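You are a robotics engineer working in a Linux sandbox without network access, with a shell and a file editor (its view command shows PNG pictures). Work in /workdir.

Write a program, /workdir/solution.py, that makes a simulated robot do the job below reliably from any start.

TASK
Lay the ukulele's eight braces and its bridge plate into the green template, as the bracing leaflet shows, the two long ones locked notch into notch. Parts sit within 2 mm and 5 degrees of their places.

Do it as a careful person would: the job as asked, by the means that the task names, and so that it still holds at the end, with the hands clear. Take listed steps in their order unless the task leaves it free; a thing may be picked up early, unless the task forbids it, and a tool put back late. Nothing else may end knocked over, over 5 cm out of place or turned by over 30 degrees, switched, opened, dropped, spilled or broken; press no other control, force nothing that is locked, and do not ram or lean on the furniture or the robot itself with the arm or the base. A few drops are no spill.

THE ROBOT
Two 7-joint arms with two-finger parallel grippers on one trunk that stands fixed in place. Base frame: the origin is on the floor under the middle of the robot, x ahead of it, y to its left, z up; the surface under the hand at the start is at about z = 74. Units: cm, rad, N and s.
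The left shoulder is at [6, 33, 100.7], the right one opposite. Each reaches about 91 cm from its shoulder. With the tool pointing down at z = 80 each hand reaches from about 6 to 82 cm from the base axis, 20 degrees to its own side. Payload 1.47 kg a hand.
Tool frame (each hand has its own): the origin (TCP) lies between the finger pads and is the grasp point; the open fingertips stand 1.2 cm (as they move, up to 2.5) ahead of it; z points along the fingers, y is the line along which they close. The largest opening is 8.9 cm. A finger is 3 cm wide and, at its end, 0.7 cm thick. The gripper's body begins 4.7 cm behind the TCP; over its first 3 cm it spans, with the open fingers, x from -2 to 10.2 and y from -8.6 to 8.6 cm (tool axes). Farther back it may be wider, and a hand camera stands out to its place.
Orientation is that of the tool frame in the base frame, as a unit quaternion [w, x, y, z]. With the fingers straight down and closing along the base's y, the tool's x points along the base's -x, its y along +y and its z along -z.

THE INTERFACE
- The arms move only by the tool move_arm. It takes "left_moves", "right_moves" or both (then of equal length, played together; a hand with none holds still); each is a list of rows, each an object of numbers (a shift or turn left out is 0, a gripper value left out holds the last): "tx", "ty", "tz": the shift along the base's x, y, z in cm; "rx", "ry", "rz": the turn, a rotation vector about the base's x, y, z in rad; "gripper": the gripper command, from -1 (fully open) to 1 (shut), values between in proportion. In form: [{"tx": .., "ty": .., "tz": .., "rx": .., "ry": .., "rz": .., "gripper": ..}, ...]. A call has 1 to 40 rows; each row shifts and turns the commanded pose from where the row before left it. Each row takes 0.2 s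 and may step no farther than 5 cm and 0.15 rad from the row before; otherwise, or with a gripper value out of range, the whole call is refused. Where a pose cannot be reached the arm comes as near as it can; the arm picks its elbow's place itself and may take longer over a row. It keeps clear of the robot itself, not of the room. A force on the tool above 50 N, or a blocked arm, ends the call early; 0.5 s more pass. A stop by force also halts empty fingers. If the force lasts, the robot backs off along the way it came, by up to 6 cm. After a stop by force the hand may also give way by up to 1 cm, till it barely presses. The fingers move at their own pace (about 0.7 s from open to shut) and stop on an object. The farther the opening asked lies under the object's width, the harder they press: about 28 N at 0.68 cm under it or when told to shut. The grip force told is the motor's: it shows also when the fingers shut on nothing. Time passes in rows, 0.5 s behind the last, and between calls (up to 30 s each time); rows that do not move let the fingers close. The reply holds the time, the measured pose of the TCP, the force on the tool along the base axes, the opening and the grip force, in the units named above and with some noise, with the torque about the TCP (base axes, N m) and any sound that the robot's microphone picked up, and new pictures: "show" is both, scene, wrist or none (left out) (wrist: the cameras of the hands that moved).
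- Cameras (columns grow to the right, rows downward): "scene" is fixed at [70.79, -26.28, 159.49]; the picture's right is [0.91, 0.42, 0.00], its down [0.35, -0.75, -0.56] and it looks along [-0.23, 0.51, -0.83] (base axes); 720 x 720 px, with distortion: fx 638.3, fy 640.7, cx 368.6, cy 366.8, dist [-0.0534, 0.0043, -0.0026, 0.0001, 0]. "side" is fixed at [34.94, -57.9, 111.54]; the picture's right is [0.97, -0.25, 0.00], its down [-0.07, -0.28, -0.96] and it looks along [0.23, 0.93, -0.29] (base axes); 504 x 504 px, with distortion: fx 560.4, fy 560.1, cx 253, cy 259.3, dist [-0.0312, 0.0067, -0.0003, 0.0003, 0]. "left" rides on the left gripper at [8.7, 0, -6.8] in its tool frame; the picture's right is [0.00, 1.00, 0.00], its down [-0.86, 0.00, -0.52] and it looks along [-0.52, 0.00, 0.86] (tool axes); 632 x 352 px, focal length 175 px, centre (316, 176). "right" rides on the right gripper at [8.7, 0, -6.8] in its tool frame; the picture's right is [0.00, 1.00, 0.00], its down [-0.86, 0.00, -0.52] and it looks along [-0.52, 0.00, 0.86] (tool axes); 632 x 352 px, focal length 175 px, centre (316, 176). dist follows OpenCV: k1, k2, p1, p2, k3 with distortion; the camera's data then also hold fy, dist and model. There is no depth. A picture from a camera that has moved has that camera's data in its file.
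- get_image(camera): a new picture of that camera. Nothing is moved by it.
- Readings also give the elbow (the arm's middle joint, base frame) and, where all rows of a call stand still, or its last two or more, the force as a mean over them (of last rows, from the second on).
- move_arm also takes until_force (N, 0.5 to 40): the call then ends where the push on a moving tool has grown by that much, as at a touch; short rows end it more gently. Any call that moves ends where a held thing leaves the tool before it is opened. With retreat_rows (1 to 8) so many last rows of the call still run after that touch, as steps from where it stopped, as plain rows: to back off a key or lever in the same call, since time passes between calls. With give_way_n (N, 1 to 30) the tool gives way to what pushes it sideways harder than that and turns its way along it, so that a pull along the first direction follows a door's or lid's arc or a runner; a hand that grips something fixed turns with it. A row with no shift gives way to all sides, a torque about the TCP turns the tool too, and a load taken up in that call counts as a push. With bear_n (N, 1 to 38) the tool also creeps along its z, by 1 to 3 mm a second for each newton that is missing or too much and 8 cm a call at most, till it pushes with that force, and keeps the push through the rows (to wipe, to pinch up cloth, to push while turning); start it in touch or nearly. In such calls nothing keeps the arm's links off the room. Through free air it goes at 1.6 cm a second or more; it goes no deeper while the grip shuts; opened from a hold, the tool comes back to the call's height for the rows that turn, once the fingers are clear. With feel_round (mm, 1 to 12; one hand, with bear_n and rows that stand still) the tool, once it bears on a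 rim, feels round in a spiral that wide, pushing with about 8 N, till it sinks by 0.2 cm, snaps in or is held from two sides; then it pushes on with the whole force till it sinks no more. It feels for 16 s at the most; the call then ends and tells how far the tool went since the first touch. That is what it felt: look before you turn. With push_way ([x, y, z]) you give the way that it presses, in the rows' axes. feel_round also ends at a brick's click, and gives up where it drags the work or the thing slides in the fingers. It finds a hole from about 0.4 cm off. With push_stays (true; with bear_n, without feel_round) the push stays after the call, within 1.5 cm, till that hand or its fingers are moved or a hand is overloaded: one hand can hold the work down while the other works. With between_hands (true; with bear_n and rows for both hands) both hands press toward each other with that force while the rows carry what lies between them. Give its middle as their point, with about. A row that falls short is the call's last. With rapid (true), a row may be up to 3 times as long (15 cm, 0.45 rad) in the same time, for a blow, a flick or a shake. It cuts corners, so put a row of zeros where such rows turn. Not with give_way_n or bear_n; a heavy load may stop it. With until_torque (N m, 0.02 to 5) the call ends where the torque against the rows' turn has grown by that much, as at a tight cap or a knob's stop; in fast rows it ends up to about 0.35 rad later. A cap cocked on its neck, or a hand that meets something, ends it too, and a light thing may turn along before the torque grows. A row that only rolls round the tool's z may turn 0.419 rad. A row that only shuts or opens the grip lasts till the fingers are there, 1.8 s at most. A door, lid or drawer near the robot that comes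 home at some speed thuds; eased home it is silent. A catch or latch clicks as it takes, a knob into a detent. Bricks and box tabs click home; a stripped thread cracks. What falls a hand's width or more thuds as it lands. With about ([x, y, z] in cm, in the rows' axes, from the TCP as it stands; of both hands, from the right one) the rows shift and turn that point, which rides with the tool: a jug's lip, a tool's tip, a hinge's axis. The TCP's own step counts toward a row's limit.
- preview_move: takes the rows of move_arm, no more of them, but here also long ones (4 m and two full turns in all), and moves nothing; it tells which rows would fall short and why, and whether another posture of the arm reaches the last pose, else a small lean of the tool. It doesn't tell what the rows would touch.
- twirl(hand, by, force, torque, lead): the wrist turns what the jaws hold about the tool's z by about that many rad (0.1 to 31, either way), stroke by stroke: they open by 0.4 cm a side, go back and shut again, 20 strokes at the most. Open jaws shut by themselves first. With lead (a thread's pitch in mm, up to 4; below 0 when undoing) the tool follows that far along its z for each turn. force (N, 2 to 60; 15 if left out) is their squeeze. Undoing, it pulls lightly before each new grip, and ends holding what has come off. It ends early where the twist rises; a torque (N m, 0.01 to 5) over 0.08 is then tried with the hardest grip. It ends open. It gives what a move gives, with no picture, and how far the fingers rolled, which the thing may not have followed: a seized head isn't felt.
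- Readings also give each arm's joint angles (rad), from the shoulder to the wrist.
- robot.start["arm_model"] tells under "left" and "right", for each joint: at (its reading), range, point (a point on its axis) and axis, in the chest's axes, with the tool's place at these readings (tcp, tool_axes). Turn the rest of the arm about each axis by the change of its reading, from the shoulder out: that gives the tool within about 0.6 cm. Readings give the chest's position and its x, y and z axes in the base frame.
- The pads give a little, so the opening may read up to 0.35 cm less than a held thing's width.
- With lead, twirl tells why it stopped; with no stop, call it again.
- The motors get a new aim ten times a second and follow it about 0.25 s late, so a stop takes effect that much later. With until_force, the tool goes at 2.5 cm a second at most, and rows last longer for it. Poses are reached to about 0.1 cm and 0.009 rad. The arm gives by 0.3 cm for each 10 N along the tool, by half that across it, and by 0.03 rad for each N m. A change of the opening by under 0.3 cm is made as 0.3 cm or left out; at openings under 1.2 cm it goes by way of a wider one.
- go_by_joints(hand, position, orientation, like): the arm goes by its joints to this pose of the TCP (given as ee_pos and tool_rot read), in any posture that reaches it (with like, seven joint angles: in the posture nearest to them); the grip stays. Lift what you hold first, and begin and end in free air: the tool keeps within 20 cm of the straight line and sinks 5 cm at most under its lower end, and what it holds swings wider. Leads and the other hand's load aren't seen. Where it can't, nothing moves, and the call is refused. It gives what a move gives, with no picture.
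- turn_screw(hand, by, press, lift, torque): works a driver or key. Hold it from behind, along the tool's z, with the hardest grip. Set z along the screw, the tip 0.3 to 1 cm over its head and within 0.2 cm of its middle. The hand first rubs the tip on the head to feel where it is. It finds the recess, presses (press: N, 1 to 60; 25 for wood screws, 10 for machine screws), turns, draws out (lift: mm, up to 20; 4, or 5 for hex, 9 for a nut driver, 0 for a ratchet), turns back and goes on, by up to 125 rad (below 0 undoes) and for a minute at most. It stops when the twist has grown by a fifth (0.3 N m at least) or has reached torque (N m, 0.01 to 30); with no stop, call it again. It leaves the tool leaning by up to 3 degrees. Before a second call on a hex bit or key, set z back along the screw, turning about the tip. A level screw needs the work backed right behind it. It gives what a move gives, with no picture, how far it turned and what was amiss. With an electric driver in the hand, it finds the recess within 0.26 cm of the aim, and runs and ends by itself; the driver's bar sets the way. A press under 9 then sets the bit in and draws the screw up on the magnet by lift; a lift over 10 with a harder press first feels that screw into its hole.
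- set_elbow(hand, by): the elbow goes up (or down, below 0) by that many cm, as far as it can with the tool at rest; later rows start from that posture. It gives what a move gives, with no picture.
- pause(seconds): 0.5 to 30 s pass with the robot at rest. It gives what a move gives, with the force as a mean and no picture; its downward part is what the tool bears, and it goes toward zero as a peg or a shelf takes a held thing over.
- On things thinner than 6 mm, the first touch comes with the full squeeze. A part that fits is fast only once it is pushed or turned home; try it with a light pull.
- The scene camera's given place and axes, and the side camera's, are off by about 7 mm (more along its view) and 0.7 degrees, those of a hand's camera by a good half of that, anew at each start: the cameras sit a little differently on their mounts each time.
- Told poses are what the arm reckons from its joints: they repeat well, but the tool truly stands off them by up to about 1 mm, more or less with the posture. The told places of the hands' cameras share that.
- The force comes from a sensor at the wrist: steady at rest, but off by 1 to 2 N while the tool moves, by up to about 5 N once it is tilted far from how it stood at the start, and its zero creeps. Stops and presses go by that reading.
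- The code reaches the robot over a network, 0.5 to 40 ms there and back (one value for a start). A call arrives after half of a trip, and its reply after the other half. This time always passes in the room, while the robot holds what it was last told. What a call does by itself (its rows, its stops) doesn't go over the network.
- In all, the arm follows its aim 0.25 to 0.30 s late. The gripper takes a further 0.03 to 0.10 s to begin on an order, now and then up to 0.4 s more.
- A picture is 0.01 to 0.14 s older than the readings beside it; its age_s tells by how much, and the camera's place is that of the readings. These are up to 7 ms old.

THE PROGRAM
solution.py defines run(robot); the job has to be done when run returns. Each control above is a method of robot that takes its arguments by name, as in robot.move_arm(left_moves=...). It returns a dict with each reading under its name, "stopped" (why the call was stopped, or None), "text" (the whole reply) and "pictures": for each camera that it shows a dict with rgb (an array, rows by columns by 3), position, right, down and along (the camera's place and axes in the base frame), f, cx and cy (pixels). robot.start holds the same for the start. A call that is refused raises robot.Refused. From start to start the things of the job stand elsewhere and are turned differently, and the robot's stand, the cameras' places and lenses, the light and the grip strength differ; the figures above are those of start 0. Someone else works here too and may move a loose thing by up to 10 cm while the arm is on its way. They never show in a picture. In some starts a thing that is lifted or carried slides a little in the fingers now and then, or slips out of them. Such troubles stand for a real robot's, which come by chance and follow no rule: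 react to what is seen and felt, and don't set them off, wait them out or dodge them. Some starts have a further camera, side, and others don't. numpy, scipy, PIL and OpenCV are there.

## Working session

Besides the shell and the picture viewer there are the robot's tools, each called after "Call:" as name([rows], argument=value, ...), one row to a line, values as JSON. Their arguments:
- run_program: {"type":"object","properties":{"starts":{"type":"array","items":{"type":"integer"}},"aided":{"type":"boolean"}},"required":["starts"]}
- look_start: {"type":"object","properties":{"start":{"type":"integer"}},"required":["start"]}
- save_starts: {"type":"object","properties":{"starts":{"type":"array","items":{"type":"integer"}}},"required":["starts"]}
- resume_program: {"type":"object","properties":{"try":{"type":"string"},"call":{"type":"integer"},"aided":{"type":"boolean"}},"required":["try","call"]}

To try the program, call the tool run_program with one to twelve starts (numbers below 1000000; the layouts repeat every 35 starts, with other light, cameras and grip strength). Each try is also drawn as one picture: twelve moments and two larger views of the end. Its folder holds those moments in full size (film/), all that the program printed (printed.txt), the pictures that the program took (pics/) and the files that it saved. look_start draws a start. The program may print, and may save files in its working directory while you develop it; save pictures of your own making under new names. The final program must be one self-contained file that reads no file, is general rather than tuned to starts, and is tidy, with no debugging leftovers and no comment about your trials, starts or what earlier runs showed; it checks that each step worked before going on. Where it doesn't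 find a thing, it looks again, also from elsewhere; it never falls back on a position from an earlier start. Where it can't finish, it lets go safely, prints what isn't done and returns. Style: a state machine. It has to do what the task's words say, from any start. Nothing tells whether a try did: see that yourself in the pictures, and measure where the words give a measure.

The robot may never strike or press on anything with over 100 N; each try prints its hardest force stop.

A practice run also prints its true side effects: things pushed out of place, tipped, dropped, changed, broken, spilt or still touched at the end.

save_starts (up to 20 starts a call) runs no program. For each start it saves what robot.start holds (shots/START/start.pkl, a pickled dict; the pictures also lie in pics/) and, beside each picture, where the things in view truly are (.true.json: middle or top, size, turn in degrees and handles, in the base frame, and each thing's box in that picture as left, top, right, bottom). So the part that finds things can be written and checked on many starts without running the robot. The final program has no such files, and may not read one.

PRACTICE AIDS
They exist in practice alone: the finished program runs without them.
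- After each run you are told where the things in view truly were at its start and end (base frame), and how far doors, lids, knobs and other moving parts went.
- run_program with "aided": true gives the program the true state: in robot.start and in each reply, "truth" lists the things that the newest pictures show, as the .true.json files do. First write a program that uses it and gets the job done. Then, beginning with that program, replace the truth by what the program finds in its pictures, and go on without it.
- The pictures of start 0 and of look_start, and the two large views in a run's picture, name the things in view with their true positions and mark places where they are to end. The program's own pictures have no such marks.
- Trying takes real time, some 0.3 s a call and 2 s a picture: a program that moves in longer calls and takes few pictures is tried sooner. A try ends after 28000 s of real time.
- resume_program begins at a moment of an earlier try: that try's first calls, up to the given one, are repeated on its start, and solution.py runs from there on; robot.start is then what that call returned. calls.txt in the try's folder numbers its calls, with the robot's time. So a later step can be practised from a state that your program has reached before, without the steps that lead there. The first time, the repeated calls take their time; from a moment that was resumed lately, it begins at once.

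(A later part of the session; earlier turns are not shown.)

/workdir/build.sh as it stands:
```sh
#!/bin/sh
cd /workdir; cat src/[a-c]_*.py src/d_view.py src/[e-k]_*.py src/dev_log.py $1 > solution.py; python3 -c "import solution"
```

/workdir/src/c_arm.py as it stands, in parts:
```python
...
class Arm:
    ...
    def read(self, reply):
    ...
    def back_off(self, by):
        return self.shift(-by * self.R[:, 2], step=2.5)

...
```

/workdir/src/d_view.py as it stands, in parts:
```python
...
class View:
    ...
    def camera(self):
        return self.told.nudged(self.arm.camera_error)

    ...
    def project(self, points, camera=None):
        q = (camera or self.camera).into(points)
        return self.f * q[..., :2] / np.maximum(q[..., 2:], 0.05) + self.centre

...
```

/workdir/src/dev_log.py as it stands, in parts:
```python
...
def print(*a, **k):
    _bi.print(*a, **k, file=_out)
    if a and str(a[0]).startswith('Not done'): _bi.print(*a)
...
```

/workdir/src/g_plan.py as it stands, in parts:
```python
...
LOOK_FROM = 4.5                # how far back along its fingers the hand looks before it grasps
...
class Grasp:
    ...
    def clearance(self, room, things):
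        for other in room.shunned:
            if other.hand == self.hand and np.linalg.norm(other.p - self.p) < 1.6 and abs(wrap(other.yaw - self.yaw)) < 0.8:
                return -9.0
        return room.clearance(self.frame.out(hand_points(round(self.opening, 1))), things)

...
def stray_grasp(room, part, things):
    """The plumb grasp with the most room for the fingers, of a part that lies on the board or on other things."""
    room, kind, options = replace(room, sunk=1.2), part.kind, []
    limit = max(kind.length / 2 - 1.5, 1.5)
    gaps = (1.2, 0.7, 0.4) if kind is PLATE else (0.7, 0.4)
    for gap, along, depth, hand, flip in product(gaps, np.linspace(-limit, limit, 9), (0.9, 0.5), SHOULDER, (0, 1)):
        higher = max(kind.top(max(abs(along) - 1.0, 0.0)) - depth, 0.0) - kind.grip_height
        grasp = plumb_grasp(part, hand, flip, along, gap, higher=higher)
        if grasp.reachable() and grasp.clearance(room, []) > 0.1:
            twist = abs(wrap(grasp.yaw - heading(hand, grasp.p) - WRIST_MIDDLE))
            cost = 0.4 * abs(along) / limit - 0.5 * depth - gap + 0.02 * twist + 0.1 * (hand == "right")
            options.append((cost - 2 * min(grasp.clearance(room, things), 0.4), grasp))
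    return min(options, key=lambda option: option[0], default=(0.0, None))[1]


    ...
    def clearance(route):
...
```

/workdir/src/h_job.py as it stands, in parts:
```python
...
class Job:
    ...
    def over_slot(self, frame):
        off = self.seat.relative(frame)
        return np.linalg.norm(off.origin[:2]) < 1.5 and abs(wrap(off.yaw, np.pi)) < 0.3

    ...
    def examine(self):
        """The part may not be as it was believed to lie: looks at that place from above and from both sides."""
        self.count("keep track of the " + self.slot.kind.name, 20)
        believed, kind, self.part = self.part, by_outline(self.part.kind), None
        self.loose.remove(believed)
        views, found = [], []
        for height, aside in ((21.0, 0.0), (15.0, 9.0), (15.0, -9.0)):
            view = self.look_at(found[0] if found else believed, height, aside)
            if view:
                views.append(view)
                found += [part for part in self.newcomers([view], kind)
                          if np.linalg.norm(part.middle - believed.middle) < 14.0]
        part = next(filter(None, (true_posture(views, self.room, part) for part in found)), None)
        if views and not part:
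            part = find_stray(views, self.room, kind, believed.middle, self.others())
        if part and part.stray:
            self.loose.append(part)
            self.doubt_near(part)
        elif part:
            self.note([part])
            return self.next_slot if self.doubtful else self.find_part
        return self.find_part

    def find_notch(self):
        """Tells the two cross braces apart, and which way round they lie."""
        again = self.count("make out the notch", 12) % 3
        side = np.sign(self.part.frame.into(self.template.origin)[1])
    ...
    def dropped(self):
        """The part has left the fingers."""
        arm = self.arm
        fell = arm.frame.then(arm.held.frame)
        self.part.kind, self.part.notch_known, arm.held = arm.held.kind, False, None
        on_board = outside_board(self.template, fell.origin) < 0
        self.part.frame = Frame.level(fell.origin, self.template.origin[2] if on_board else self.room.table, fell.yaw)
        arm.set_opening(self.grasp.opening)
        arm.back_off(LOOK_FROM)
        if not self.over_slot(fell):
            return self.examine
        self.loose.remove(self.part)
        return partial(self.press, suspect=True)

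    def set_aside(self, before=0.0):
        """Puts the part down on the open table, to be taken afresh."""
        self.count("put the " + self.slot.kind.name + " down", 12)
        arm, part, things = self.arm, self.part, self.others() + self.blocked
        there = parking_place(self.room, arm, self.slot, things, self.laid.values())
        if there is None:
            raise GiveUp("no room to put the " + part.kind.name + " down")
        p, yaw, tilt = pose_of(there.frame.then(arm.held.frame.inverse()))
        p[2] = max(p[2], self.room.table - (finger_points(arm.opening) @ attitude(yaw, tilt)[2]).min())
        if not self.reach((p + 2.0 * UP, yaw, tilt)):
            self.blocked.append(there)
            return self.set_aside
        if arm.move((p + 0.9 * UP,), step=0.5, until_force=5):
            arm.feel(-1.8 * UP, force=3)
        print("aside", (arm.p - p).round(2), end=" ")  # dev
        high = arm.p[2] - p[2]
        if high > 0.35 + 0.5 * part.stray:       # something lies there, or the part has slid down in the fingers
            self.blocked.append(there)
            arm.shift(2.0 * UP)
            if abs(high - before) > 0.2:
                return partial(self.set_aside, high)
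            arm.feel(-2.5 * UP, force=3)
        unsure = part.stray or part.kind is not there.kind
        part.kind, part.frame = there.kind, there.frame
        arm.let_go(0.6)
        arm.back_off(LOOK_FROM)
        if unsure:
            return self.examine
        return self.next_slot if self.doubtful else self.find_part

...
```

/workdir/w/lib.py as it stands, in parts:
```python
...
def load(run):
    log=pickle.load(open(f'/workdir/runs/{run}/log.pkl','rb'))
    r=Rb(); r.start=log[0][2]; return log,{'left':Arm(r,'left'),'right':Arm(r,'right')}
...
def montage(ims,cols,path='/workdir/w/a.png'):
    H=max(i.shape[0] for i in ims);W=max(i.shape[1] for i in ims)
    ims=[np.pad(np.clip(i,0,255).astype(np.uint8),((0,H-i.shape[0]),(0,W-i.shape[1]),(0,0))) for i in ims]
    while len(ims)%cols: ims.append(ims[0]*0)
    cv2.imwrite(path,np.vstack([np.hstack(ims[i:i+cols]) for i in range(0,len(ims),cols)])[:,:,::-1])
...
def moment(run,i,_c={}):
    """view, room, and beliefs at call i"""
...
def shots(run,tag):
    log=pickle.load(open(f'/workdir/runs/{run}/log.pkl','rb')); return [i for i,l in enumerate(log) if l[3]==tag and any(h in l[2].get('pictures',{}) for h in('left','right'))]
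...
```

```bash
cd /workdir; ls runs | tail -12; ls runs/025_start26 | head -20; tail -c 2500 runs/025_start26/dev.txt; echo; grep -n "STOP" runs/025_start26/dev.txt runs/025_start7/dev.txt; cat w/t3.py; cat w/lib.py; cat w/calls.py
```

```text
023_start20
024_start18
024_start19
024_start21
025_start14
025_start22
025_start23
025_start24
025_start25
025_start26
025_start5
025_start7
calls.txt
dev.txt
film
film.png
log.pkl
pics
printed.txt
snap.pkl
solution.py
states.pkl
.4 74.6] 165 0 1.0 
PRESS -0.02
off [ 0.1 -0. ] 1.0 SEEN short to -0.0 -0.0 0.0 yaw0 tilt 0; down [ 0.06 -0.   -0.02] A -0.59 -0.04 0.25 F-1,1,1 | B -0.58 0.03 0.31 F-0,-1,1 | R -0.54 0.00 0.16 F-1,-1,4 | D 0.12 -0.02 0.19 F-1,0,1 | R 0.12 -0.03 -0.06 F-2,-0,6 | PRESS 0.01
off [0.  0.1] 1.0 SEEN finger b -0.0 -0.1 0.0 yaw1 tilt 0; down [ 0.    0.04 -0.02] 
INJECT off [3.  5.7 0. ] [([70.9, -0.9, 74.5], 169.0, 0), ([70.9, 30.1, 76.1], 78.0, 90)]

> 429 dropped finger bra 
> 431 examine finger bra TRUE [70.9, -0.9, 74.5] 169.0 0 TRUE [70.9, 30.1, 76.1] 78.0 90 FOUND   [70.7 -1.  74.5] 168 0 1.0 
off [-0.2 -0.5] 1.0 SEEN finger b 0.0 0.3 0.0 yaw-0 tilt 0; down [ 0.02 -0.06  0.09] 
> 444 set_aside finger bra aside [ 0.03 -0.04  0.01] off [0.  0.4] 1.0 SEEN finger b -0.0 -0.1 0.0 yaw0 tilt 0; down [ 0.03  0.09 -0.04] A -0.60 -0.19 0.45 F-1,-0,1 | B -0.59 0.05 0.30 F0,-2,1 | R -0.63 0.00 0.21 F0,-1,4 | D 0.03 -0.02 0.14 F-2,0,1 | R 0.06 0.01 -0.02 F2,-3,7 | PRESS -0.03

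> 473 search None 
> 488 examine finger bra TRUE [69.4, 21.8, 76.4] -135.0 0 TRUE [70.9, 30.1, 76.1] 78.0 90 

> 497 search None 
> 514 examine finger bra TRUE [69.4, 21.8, 76.4] -135.0 0 TRUE [70.9, 30.1, 76.1] 78.0 90 

> 522 search None 
> 539 examine finger bra REFUSED examine go_by_joints it found no way there; nothing moved
TRUE [69.4, 21.8, 76.4] -135.0 0 TRUE [70.9, 30.1, 76.1] 78.0 90 FOUND stray inverted [59.1 31.6 76.3] 92 8 0.52 
SEEN finger b -1.9 -11.8 0.1 yaw-14 tilt 90; down [-0.12 -0.09  0.53] 
> 550 missed finger bra 
> 551 examine finger bra TRUE [69.4, 21.8, 76.4] -135.0 0 TRUE [70.9, 30.1, 76.1] 78.0 90 

> 557 search None 
> 578 examine finger bra TRUE [69.4, 21.8, 76.4] -135.0 0 TRUE [70.9, 30.1, 76.1] 78.0 90 

> 583 search None 
> 600 examine finger bra TRUE [69.4, 21.8, 76.4] -135.0 0 TRUE [70.9, 30.1, 76.1] 78.0 90 FOUND stray lying [66.9  6.2 76.4] -158 7 0.52 
SEEN finger b -8.1 -13.4 1.9 yaw23 tilt 0; down [ 0.02 -0.06  0.12] WRONG WIDTH 0.0

> 613 missed finger bra 
> 614 examine finger bra TRUE [69.4, 21.8, 76.4] -135.0 0 TRUE [70.9, 30.1, 76.1] 78.0 90 

> 618 search None 
> 633 examine finger bra TRUE [69.4, 21.8, 76.4] -135.0 0 TRUE [70.9, 30.1, 76.1] 78.0 90 

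> 639 search None 
> 656 examine finger bra TRUE [69.4, 21.8, 76.4] -135.0 0 TRUE [70.9, 30.1, 76.1] 78.0 90 

> 661 search None 
> 683 examine finger bra TRUE [69.4, 21.8, 76.4] -135.0 0 TRUE [70.9, 30.1, 76.1] 78.0 90 

> 689 search None Not done: could not find the finger brace. Not laid: finger brace

runs/025_start7/dev.txt:35:off [-0.2 -0.1] 0.79 SEEN bridge p -0.1 0.1 0.0 yaw0 tilt 0; down [ 0.07 -0.05  0.01] STOP 250 align stopped in row 16 (left hand): the held thing left the tool; the commanded pose is now the measured one
runs/025_start7/dev.txt:38:STOP 256 press stopped in row 1 (left hand): the force on the tool passed its limit at 50 N (the readings are from after the 
runs/025_start7/dev.txt:56:SEEN bridge p -0.1 0.0 -0.0 yaw0 tilt 11; down [0.08 0.06 0.2 ] STOP 326 take stopped in row 2 (left hand): the held thing left the tool; the commanded pose is now the measured one
# find_stray on recorded 'lost' views
exec(open('/workdir/w/lib.py').read())
import builtins
print=lambda *a,**k: None
for run in sorted(os.path.basename(d) for p in sys.argv[1:] for d in glob.glob('/workdir/runs/'+p)):
    I=shots(run,'lost')+shots(run,'examine'); groups=[]
    for i in I:
        if groups and i-groups[-1][-1]<6 and len(groups[-1])<3: groups[-1].append(i)
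        else: groups.append([i])
    for g in groups:
        if len(g)<2: continue
        ms=[moment(run,i) for i in g]; m=ms[-1]; k=by_outline(m.slot.kind)
        b=next(moment(run,j).part for j in range(g[0],0,-1) if moment(run,j).part)
        T=[t for x in ms for t in x.reply.get('truth',[]) if t['name']==m.slot.kind.name]
        t=min(T,key=lambda t:np.linalg.norm(b.middle-t['centre'])) if T else None
        things=m.loose+list(m.laid.values())+[m.rest]*bool(m.rest); t0=time.time()
        f=find_stray([x.view for x in ms],m.room,k,b.middle,things)
        builtins.print(run,g[0],k.name[:8],t and (t['centre'],t['yaw'],t['tilt']),'=>',f and (f.middle.round(1).tolist(),round(np.degrees(f.frame.yaw)),'inv' if f.kind.inverted else 'side' if f.kind.toppled else 'up',f.stray,round(f.certainty(1),2)),'%.0fs'%(time.time()-t0))
import sys,time,pickle,glob,os
sys.path.insert(0,'/workdir/w')
exec(''.join(open(f).read() for f in sorted(glob.glob('/workdir/src/[a-k]_*.py')) if not f.endswith('dev_log.py')))
np.set_printoptions(linewidth=200,precision=3,suppress=True)
class Rb: pass
def load(run):
    log=pickle.load(open(f'/workdir/runs/{run}/log.pkl','rb'))
    r=Rb(); r.start=log[0][2]; return log,{'left':Arm(r,'left'),'right':Arm(r,'right')}
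def views(log,arms,tags=None):
    out=[]
    for i,(n,k,o,tag) in enumerate(log):
        for h in o.get('pictures',{}):
            if h in arms and (tags is None or tag in tags):
                arms[h].read(o); v=View(arms[h]); v.tag=tag; v.index=i; v.truth=o.get('truth'); out.append(v)
    return out
def montage(ims,cols,path='/workdir/w/a.png'):
    H=max(i.shape[0] for i in ims);W=max(i.shape[1] for i in ims)
    ims=[np.pad(np.clip(i,0,255).astype(np.uint8),((0,H-i.shape[0]),(0,W-i.shape[1]),(0,0))) for i in ims]
    while len(ims)%cols: ims.append(ims[0]*0)
    cv2.imwrite(path,np.vstack([np.hstack(ims[i:i+cols]) for i in range(0,len(ims),cols)])[:,:,::-1])
KN={k.name:k for k in (LOWER,UPPER,NECK,TRANSVERSE,PLATE,LONG_TONE,SHORT_TONE,FINGER,REST)}
KN.update({k+n:postures(v)[i] for k,v in list(KN.items()) if v is not PLATE for i,n in((1,' lying'),(2,' inverted'))})
def moment(run,i,_c={}):
    """view, room, and beliefs at call i"""
    if run not in _c: _c.clear(); _c[run]=(load(run),pickle.load(open(f'/workdir/runs/{run}/snap.pkl','rb')))
    (log,A),S=_c[run]; s=S[i]; m=Rb(); pt=lambda p: p and Part(KN[p[0]],Frame(*p[1]))
    for h,a in A.items(): a.camera_error,a.white_balance=S[max(S)]['cam'][h]; a.read(log[i][2])
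    hs=[h for h in log[i][2].get('pictures',{}) if h in A]; m.view=View(A[hs[0]]) if hs else None
    e=S[max(S)]; m.room=Room(Frame(*e['template']),e['room'][0],Frame(*e['room'][1])); m.part,m.held=pt(s['part']),pt(s['held'])
    m.seat=s['seat'] and Frame(*s['seat']); m.slot=None if s['slot'] is None else SLOTS[s['slot']]; m.loose=[pt(p) for p in s['loose']]; m.laid={SLOTS[k]:pt(p) for k,p in s['laid'].items()}; m.rest=pt(s.get('rest')); m.reply=log[i][2]; m.log=log
    return m
def shots(run,tag):
    log=pickle.load(open(f'/workdir/runs/{run}/log.pkl','rb')); return [i for i,l in enumerate(log) if l[3]==tag and any(h in l[2].get('pictures',{}) for h in('left','right'))]
def draw(v,parts,k=3,pad=25,gain=1.2):
    im=cv2.resize(np.clip(v.rgb*gain*(.6+.4*v.clear[...,None]),0,255).astype(np.uint8),None,fx=k,fy=k,interpolation=cv2.INTER_CUBIC); Q=[]
    for p,c in zip(parts,[(255,0,0),(0,80,255),(255,0,255)]*9):
        q=outline(v,p,p.kind is not PLATE)[1]; Q.append(q)
        for a in q: cv2.circle(im,tuple(((a+.5)*k).astype(int)),0,c,-1)
    Q=np.vstack(Q); lo=np.clip(Q.min(0)-pad,0,None); hi=Q.max(0)+pad
    return im[int(lo[1]*k):int(hi[1]*k),int(lo[0]*k):int(hi[0]*k)]
import pickle,sys,numpy as np
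log=pickle.load(open(f'/workdir/runs/{sys.argv[1]}/log.pkl','rb'))
for i in range(int(sys.argv[2]),min(len(log),int(sys.argv[3])+1)):
    n,k,o,t=log[i]; h='right' if ('right_moves' in k or k.get('hand')=='right') else 'left'
    rows=k.get(h+'_moves',[]); d=[round(sum(r.get(a,0) for r in rows),2) for a in('tx','ty','tz')]
    print(i,t,n[:2],h[0],o['time'],d,o[h+'_ee_pos'],'o',o[h+'_opening'],'f',o[h+'_ft_force'],*( [np.round(o[h+'_joint angles'],2).tolist()] if len(sys.argv)>4 else []),(o.get('stopped') or '')[24:70])
```

```bash
cd /workdir; python3 w/calls.py 025_start7 246 262; grep -n "force" runs/025_start26/printed.txt runs/025_start7/printed.txt | head; python3 - <<'E'
import pickle
for r in ('025_start26',):
    log=pickle.load(open(f'/workdir/runs/{r}/log.pkl','rb'))
    for i,(n,k,o,t) in enumerate(log):
        if o.get('stopped') and 'limit' in o['stopped']: print(i,t,o['stopped'],k.keys())
E
```

```text
246 take mo l 486.6 [0.0, 0.0, -1.8] [65.12, 3.93, 77.74] o 3.61 f [0.2, 0.5, -0.4] 
247 take mo l 488.7 [0.0, 0.0, -0.9] [65.1, 3.94, 77.23] o 3.61 f [0.2, 0.1, 0.2] and): the force on the tool changed by as much
248 take mo l 489.9 [0, 0, 0] [65.12, 3.9, 77.33] o 2.39 f [0.2, -0.4, 1.7] 
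249 take mo l 490.9 [0.0, 0.0, 2.0] [65.08, 3.95, 79.22] o 2.39 f [0.1, 0.2, -0.7] 
250 align mo l 494.5 [-3.09, 20.93, 2.36] [61.97, 24.92, 81.57] o 0.0 f [0.3, 0.1, -0.6] hand): the held thing left the tool; the comma
251 dropped mo l 495.9 [0, 0, 0] [61.97, 24.92, 81.57] o 3.61 f [0.3, 0.2, -0.6] 
252 dropped mo l 496.9 [-0.03, 0.02, 4.5] [61.91, 24.92, 86.11] o 3.61 f [-0.2, -0.1, -0.5] 
253 press mo l 498.9 [0.09, -0.31, -5.17] [62.03, 24.63, 80.89] o 0.0 f [0.3, -0.2, 0.0] 
254 press mo l 500.0 [0.0, 0.0, -1.5] [62.06, 24.61, 79.39] o 0.0 f [0.3, 0.1, 0.1] 
255 press mo l 502.5 [0.0, 0.0, -1.3] [62.02, 24.72, 78.95] o 0.0 f [-1.9, 2.7, 11.8] hand): the force on the tool changed by as muc
256 press mo l 503.1 [0.0, 0.0, 4.5] [62.05, 24.69, 78.84] o 0.0 f [0.6, 0.3, 0.0] and): the force on the tool passed its limit a
257 approach mo l 504.7 [-0.02, 0.23, 4.19] [62.08, 24.91, 83.13] o 3.8 f [0.0, 0.3, -0.4] 
258 take mo l 505.7 [0.0, 0.0, -2.1] [62.07, 24.93, 81.06] o 3.8 f [0.5, -0.1, -0.6] 
259 take mo l 506.8 [0.0, 0.0, -1.4] [62.06, 24.91, 79.6] o 3.8 f [0.5, 0.0, -0.5] 
260 take mo l 508.7 [0.0, 0.0, -1.2] [62.06, 24.89, 79.12] o 3.8 f [0.5, -0.3, 0.4] and): the force on the tool changed by as much
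261 missed mo l 509.7 [0.0, 0.0, 3.91] [62.01, 24.94, 82.99] o 3.8 f [0.1, 0.3, -0.5] 
262 examine mo l 511.1 [0, 0, 0] [62.03, 24.94, 83.01] o 0.0 f [0.3, -0.1, -0.6] 
372 press stopped in row 11 (left hand): the force on the tool passed its limit at 50 N (the readings are from after the stop); the commanded pose is now the measured one dict_keys(['left_moves', 'until_force'])
```

```bash
cd /workdir; cat > w/q1.py <<'E'
exec(open('/workdir/w/lib.py').read())
run='025_start26'
I=[i for i in shots(run,'examine') if 431<=i<=440]+[i for i in shots(run,'search') if 473<=i<=480][:3]
ims=[]
for i in I:
    m=moment(run,i); v=m.view
    px=v.project(np.array([[70.9,30.1,76.1]]))[0]; print(i,px,v.camera.origin)
    x,y=px.round().astype(int); im=np.pad(v.rgb,((100,100),(100,100),(0,0)))[y+40:y+160,x+20:x+180] if 0<x<632 and 0<y<352 else np.zeros((120,160,3))
    ims.append(cv2.resize(np.clip(im*1.2,0,255).astype(np.uint8),None,fx=3,fy=3,interpolation=cv2.INTER_CUBIC))
montage(ims,3)
E
python3 w/q1.py
```

```text
433 [285.317  66.519] [72.304 27.225 97.612]
434 [183.508 117.96 ] [77.434 19.923 91.581]
435 [382.331  98.86 ] [67.253 34.648 91.631]
475 [342.153  45.917] [67.986 30.431 95.151]
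476 [282.39 210.27] [56.027 19.944 95.19 ]
477 [177.703 210.134] [ 63.864   8.729 100.081]
```

View /workdir/w/a.png

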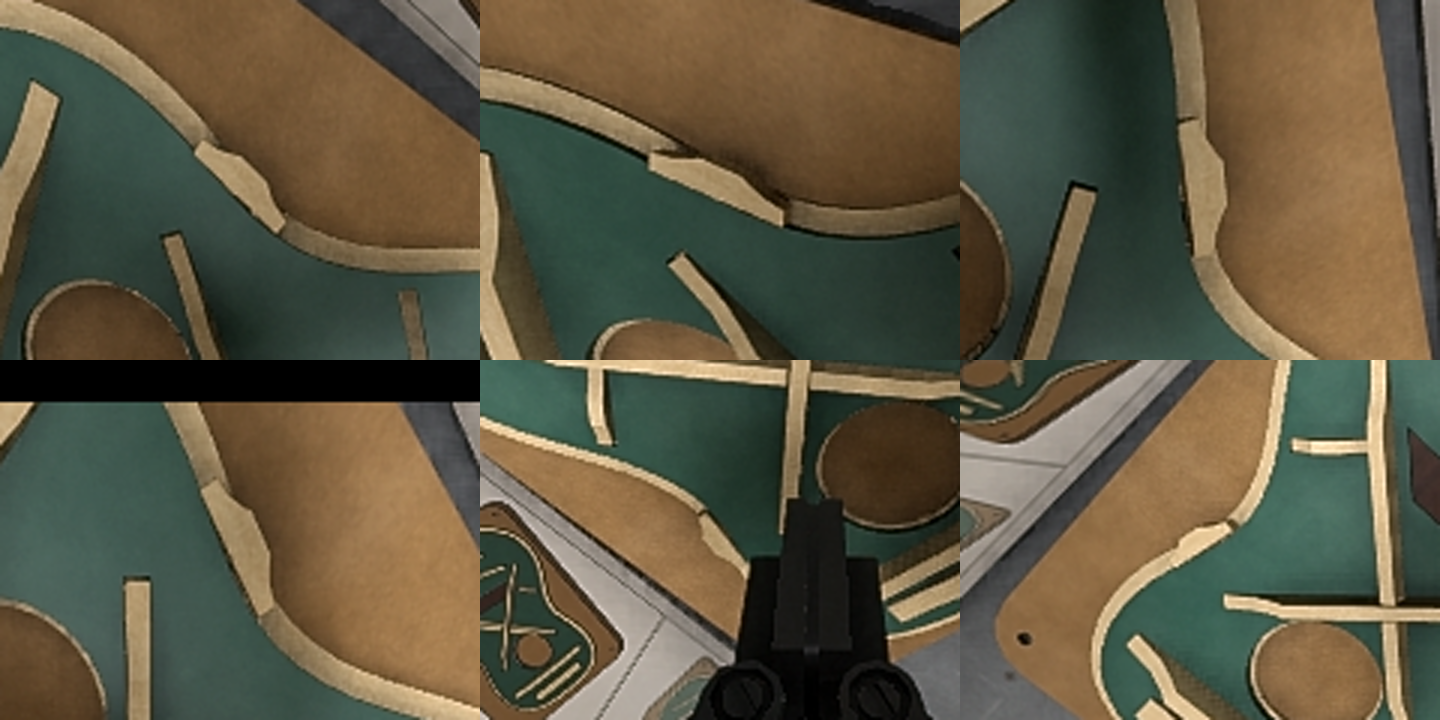

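```bash
cd /workdir; python3 w/calls.py 025_start26 366 374; cat runs/025_start26/printed.txt | tail; cat runs/025_start7/printed.txt | tail
```

```text
366 dropped mo l 708.5 [0, 0, 0] [61.38, 11.22, 82.01] o 1.88 f [-0.5, 0.6, 0.9] 
367 dropped mo l 709.5 [0.01, -0.0, 4.5] [61.3, 11.2, 86.44] o 1.88 f [-0.3, 0.1, 0.1] 
368 press mo l 710.2 [0.0, 0.0, 0.0] [61.34, 11.19, 86.49] o 1.88 f [-0.3, 0.1, 0.3] 
369 press go l 711.4 [0, 0, 0] [61.33, 11.26, 86.58] o 1.88 f [-0.6, 0.5, 0.5] 
370 press mo l 712.7 [-0.01, 0.0, -4.84] [61.27, 11.3, 81.74] o 0.0 f [-0.4, 0.5, 0.6] 
371 press mo l 713.9 [0.0, 0.0, -1.5] [61.3, 11.3, 80.21] o 0.0 f [-0.3, 0.3, 0.4] 
372 press mo l 716.4 [0.0, 0.0, -1.3] [61.32, 11.29, 79.3] o 0.0 f [0.1, 0.3, 1.3] hand): the force on the tool passed its limit 
373 press mo l 717.4 [0.0, 0.0, 4.5] [61.29, 11.24, 83.72] o 0.0 f [-0.6, 0.8, -0.3] 
374 examine mo l 721.4 [-2.26, -8.42, 6.84] [59.13, 2.82, 90.58] o 0.0 f [-0.2, 0.4, 0.9] 
Not done: could not find the finger brace. Not laid: finger brace
```

```bash
cd /workdir; python3 - <<'E'
import pickle,glob
for r,i in (('025_start26',372),('025_start7',255),('025_start7',256)):
    log=pickle.load(open(f'/workdir/runs/{r}/log.pkl','rb'))
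    print(log[i][2]['text'][:700]); print()
for d in sorted(glob.glob('/workdir/runs/02*')+glob.glob('/workdir/runs/01[5-9]*')):
    try: log=pickle.load(open(d+'/log.pkl','rb'))
    except Exception as e: continue
    for i,(n,k,o,t) in enumerate(log):
        if o.get('stopped') and 'limit' in o['stopped']: print(d[-12:],i,t,o['stopped'][:100])
E
```

```text
time: 716.4
left_ee_pos: [61.32, 11.29, 79.3]
left_tool_rot: [0.0, 0.992, -0.124, 0.001]
left_ft_force: [0.1, 0.3, 1.3]
left_ft_torque: [-0.01, -0.01, -0.02]
left_opening: 0.0
left_grasp_force: 0.2
left_joint angles: [0.374, 0.621, 0.002, 1.695, -0.002, 0.824, 0.126]
left_elbow: [25.9, 25.2, 121.51]
right_ee_pos: [42.08, -42.0, 94.99]
right_tool_rot: [0.0, 0.708, 0.706, 0.003]
right_ft_force: [-0.2, 0.1, 0.5]
right_ft_torque: [-0.01, -0.03, -0.02]
right_opening: 3.6
right_grasp_force: 0.1
right_joint angles: [0.396, -0.379, -0.592, 2.403, -0.232, 1.065, -1.616]
right_elbow: [0.89, -38.3, 129.52]
left joints allow a turn about the tool's z of: [3.665, -3.491]
chest position: [0.01, 0.02, 100.

time: 502.5
left_ee_pos: [62.02, 24.72, 78.95]
left_tool_rot: [-0.001, 1.0, 0.001, -0.002]
left_ft_force: [-1.9, 2.7, 11.8]
left_ft_torque: [0.07, 0.35, 0.02]
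left_opening: 0.0
left_grasp_force: 20.3
left_joint angles: [0.007, 0.557, 0.155, 1.824, -0.119, 0.775, 0.227]
left_elbow: [25.91, 31.99, 122.78]
right_ee_pos: [41.94, -41.95, 94.93]
right_tool_rot: [-0.001, 0.707, 0.707, 0.0]
right_ft_force: [0.0, 0.1, 0.3]
right_ft_torque: [-0.02, 0.02, -0.01]
right_opening: 0.0
right_grasp_force: 18.7
right_joint angles: [0.25, -0.349, -0.457, 2.409, -0.175, 1.058, -1.669]
right_elbow: [1.21, -36.59, 129.79]
left joints allow a turn about the tool's z of: [3.84, -3.491]
chest position: [-0.01, 0.0, 

time: 503.1
left_ee_pos: [62.05, 24.69, 78.84]
left_tool_rot: [0.0, 1.0, 0.001, -0.002]
left_ft_force: [0.6, 0.3, 0.0]
left_ft_torque: [-0.04, 0.09, 0.02]
left_opening: 0.0
left_grasp_force: 0.0
left_joint angles: [0.007, 0.559, 0.157, 1.824, -0.117, 0.773, 0.225]
left_elbow: [25.91, 32.1, 122.8]
right_ee_pos: [41.95, -41.94, 94.93]
right_tool_rot: [-0.001, 0.707, 0.707, 0.0]
right_ft_force: [0.1, 0.3, 0.4]
right_ft_torque: [-0.05, 0.03, 0.0]
right_opening: 0.0
right_grasp_force: 18.7
right_joint angles: [0.25, -0.349, -0.457, 2.409, -0.175, 1.058, -1.669]
right_elbow: [1.21, -36.59, 129.79]
left joints allow a turn about the tool's z of: [3.84, -3.491]
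chest position: [-0.01, 0.0, 100.72]
c

s/019_start3 39 measure_right_camera stopped in row 14 (left hand): the force on the tool passed its limit at 50 N (the readings are from
s/019_start3 77 measure_right_camera stopped in row 9 (left hand): the force on the tool passed its limit at 50 N (the readings are from 
/023_start20 78 inverted stopped in row 33 (right hand): the force on the tool passed its limit at 50 N (the readings are fro
/023_start20 121 standing stopped in row 22 (right hand): the force on the tool passed its limit at 50 N (the readings are fro
/023_start20 148 inverted stopped in row 33 (right hand): the force on the tool passed its limit at 50 N (the readings are fro
/025_start26 372 press stopped in row 11 (left hand): the force on the tool passed its limit at 50 N (the readings are from
s/025_start7 256 press stopped in row 1 (left hand): the force on the tool passed its limit at 50 N (the readings are from 
```

```bash
cd /workdir; cp -r src src_bak4; python3 - <<'E'
import re
p='src/h_job.py'; s=open(p).read()
old=s[s.index("        arm.back_off(LOOK_FROM)\n        if not self.over_slot(fell):"):s.index("    def set_aside")]
s=s.replace(old,"        arm.back_off(LOOK_FROM)\n        return self.examine\n\n")
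old="""            return self.next_slot if self.doubtful else self.find_part
        return self.find_part

    def find_notch"""
new="""            return self.next_slot if self.doubtful else self.find_part
        elif self.over_slot(believed.frame) and not believed.stray:      # it may have fallen in
            return partial(self.press, suspect=True)
        return self.find_part

    def find_notch"""
assert old in s; s=s.replace(old,new)
open(p,'w').write(s)
p='src/g_plan.py'; s=open(p).read()
old="""            options.append((cost - 2 * min(grasp.clearance(room, things), 0.4), grasp))"""
new="""            clearance = grasp.clearance(room, things)
            options.append((cost - 2 * min(clearance, 0.4) + 2 * (clearance < 0), grasp))"""
assert old in s; s=s.replace(old,new)
open(p,'w').write(s)
E
grep -n "stray" src/h_job.py; cat src/x_drop.py; cat w/sum.py
```

```text
254:        self.part = min(fits, key=lambda part: (not part.stray, not part.notch_known,
256:        unsure = self.part.kind.notch and not self.part.notch_known and not self.part.stray
313:            part = find_stray(views, self.room, kind, believed.middle, self.others())
314:        if part and part.stray:
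320:        elif self.over_slot(believed.frame) and not believed.stray:      # it may have fallen in
347:        if self.rest and not part.stray and self.rest.distance(part.frame.out(np.array([2.0, 0.0, -0.1]))) < 0:
349:        if part.stray:
350:            best = stray_grasp(room, part, things)
364:        pose = (grasp.backed_off(LOOK_FROM), grasp.yaw, grasp.tilt) if part.stray else grasp.lookout(self.room, part).pose
368:        if not part.stray:
417:        if part.stray:
429:        if arm.opening < 0.2 or (abs(arm.opening - width + 0.1) > 0.3 and not part.stray):
466:        if high > 0.35 + 0.5 * part.stray:       # something lies there, or the part has slid down in the fingers
472:        unsure = part.stray or part.kind is not there.kind
627:        self.part = Part(self.slot.kind, self.seat.nudged([0, 0, max(high, 0.0), 0, 0, 0]), stray=True)
# experiment: let parts go over the template at chosen places
import random as _rnd
_done = set()
_al = Job.align
def _align(self):
    r = _al(self)
    if self.slot in _done or r == self.set_aside: return r
    if not _done: _rnd.seed(int(self.template.origin[0] * 1e4))
    _done.add(self.slot)
    if _rnd.random() > _SHARE: return r
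    mode = _rnd.choice(['low', 'high', 'off', 'off'])
    arm = self.arm
    if mode == 'off':
        d = np.array([_rnd.uniform(-7, 3), _rnd.uniform(-6, 6), 0]); arm.move((arm.aim + d, arm.yaw + _rnd.uniform(-.6, .6)))
    else:
        d = self.seat.axes @ np.array([-0.6, -0.2, -1.7]) if mode == 'low' else np.zeros(3); arm.shift(d)
    held, arm.held = arm.held, None
    arm.set_opening(held.kind.width + 1.0); arm.held = held
    print('\nINJECT', mode, d.round(1), [(t['centre'], t['yaw'], t['tilt']) for t in arm.reply.get('truth', []) if t['name'] == held.kind.name])
    raise Slipped
Job.align = _align
_SHARE = 0.5
# short account of runs: only what is unusual
import sys,glob,re,pickle,numpy as np
SEAT={'lower cross brace':[(63.41,24.29,76.6,-45,360)],'upper cross brace':[(60.59,24.29,76.6,-135,360)],'transverse bar':[(62,36.66,76.65,0,180)],'neck brace':[(62,39.36,76.25,0,180)],'bridge plate':[(62,19.91,76.08,-90,360)],'long tone bar':[(61.6,14.73,76.5,-14,180)],'short tone bar':[(61.4,11.33,76.45,-14,180)],'finger brace':[(69.43,21.91,76.38,45,180),(54.57,21.91,76.38,135,180)]}
def verdict(d):
    log=pickle.load(open(d+'/log.pkl','rb')); S=pickle.load(open(d+'/snap.pkl','rb')); dy=5*(S[max(S)]['template'][0][1]>28); bad=[]
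    if not any('truth' in l[2] for l in log): return ''
    for n,seats in SEAT.items():
        T=next((T for l in log[::-1] for T in [[t for t in l[2].get('truth',[]) if t['name']==n]] if len(T)==len(seats)),[])
        for x,y,z,a,per in seats:
            t=min(T,key=lambda t:np.hypot(t['centre'][0]-x,t['centre'][1]-y-dy),default=None)
            if not t or np.linalg.norm(np.subtract(t['centre'],(x,y+dy,z)))>0.2 or t['tilt']>1 or abs((t['yaw']-a+per/2)%per-per/2)>3: bad.append((n,t and (t['centre'],t['yaw'],t['tilt'])))
    return 'BAD '+str(bad) if bad else 'ALL SEATED'
for d in sorted(glob.glob(f'/workdir/runs/{sys.argv[1]}_*'),key=lambda d:int(d.split('start')[1])):
    t=open(d+'/dev.txt').read(); print('==',d.split('/')[-1],verdict(d))
    t=re.sub(r'notch [-\d. ]+\n','',t)
    t=re.sub(r'SEEN [a-z ]{8} (-?0\.[012] ){3}yaw-?[012] tilt 0; ','',t)
    t=re.sub(r'HELD [a-z ]{8} (-?0\.[012] ){3}yaw-?[012] tilt [0-3]\n','',t)
    t=re.sub(r'off \[ ?-?0\.[0-4]? +-?0\.[0-4]? ?\] (0\.[7-9]\d?|1\.0) ','',t)
    t=re.sub(r'down \[( *-?0\.([01]\d?)? *){3}\] ','',t)
    t=re.sub(r'aside \[( *-?0\.([01]\d?)? *){3}\] ','',t)
    t=re.sub(r'([ABRD] [-\d. ]+F[-\d,]+ \| )+PRESS -?0\.0\d\n','ok ',t)
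    t=re.sub(r'INSPECT [a-z ]{5} (0\.[7-9]\d?|1\.0) \[( *-?0\.([012]\d?)? *){3}\] -?0\.\d\n','i',t)
    t=re.sub(r'time: [\d.]+\n(?:(?:left|right|lef|rig)[^\n]*\n?|l\n|r\n)*','',t)
    t=re.sub(r'A [-0-9. ]*F[-0-9,]* \| B[^\n]*\| R','A..R',t)
    t=t.replace('; the commanded pose is now the measured one','').replace('stopped in ','')
    t=re.sub(r'FOUND +\[[^\]]*\] -?\d+ 0 (1\.0|0\.[89]\d?) ?','F ',t)
    t=re.sub(r'\n> \d+ (set_aside|dropped|missed) [a-z ]{10}',lambda m:' <'+m[1][:4]+'>',t)
    L=re.sub(r'\n+','\n',t).strip().split('\n'); n=int(sys.argv[2]) if len(sys.argv)>2 else 16
    print('\n'.join(l[:330] for l in L[:n])+('\n...%d more'%(len(L)-n))*(len(L)>n))
```

```bash
cd /workdir; cat > final.py <<'E'
import glob,re
files=sorted(f for f in glob.glob('/workdir/src/[a-k]_*.py') if not f.endswith('dev_log.py'))
text='\n\n\n'.join(''.join(l for l in open(f) if not l.rstrip().endswith('# dev')).strip('\n') for f in files)+'\n'
text=re.sub(r'\n{4,}','\n\n\n',text)
text=re.sub(r'\n{3}(?=    )','\n\n',text)
open('/workdir/solution.py','w').write(text)
E
python3 final.py; python3 -c "import solution"; wc solution.py; grep -n "print\|dev" solution.py; python3 -m pyflakes solution.py; python3 -m pycodestyle --max-line-length=135 solution.py | head; awk 'length>125' solution.py | wc -l; ./build.sh
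```

```text
  2052  12316 100396 solution.py
2050:            print(f"Not done: {reason}. Not laid:", ", ".join(slot.kind.name for slot in SLOTS if slot not in job.laid))
5
python3.13: No module named pyflakes
python3.13: No module named pycodestyle
```

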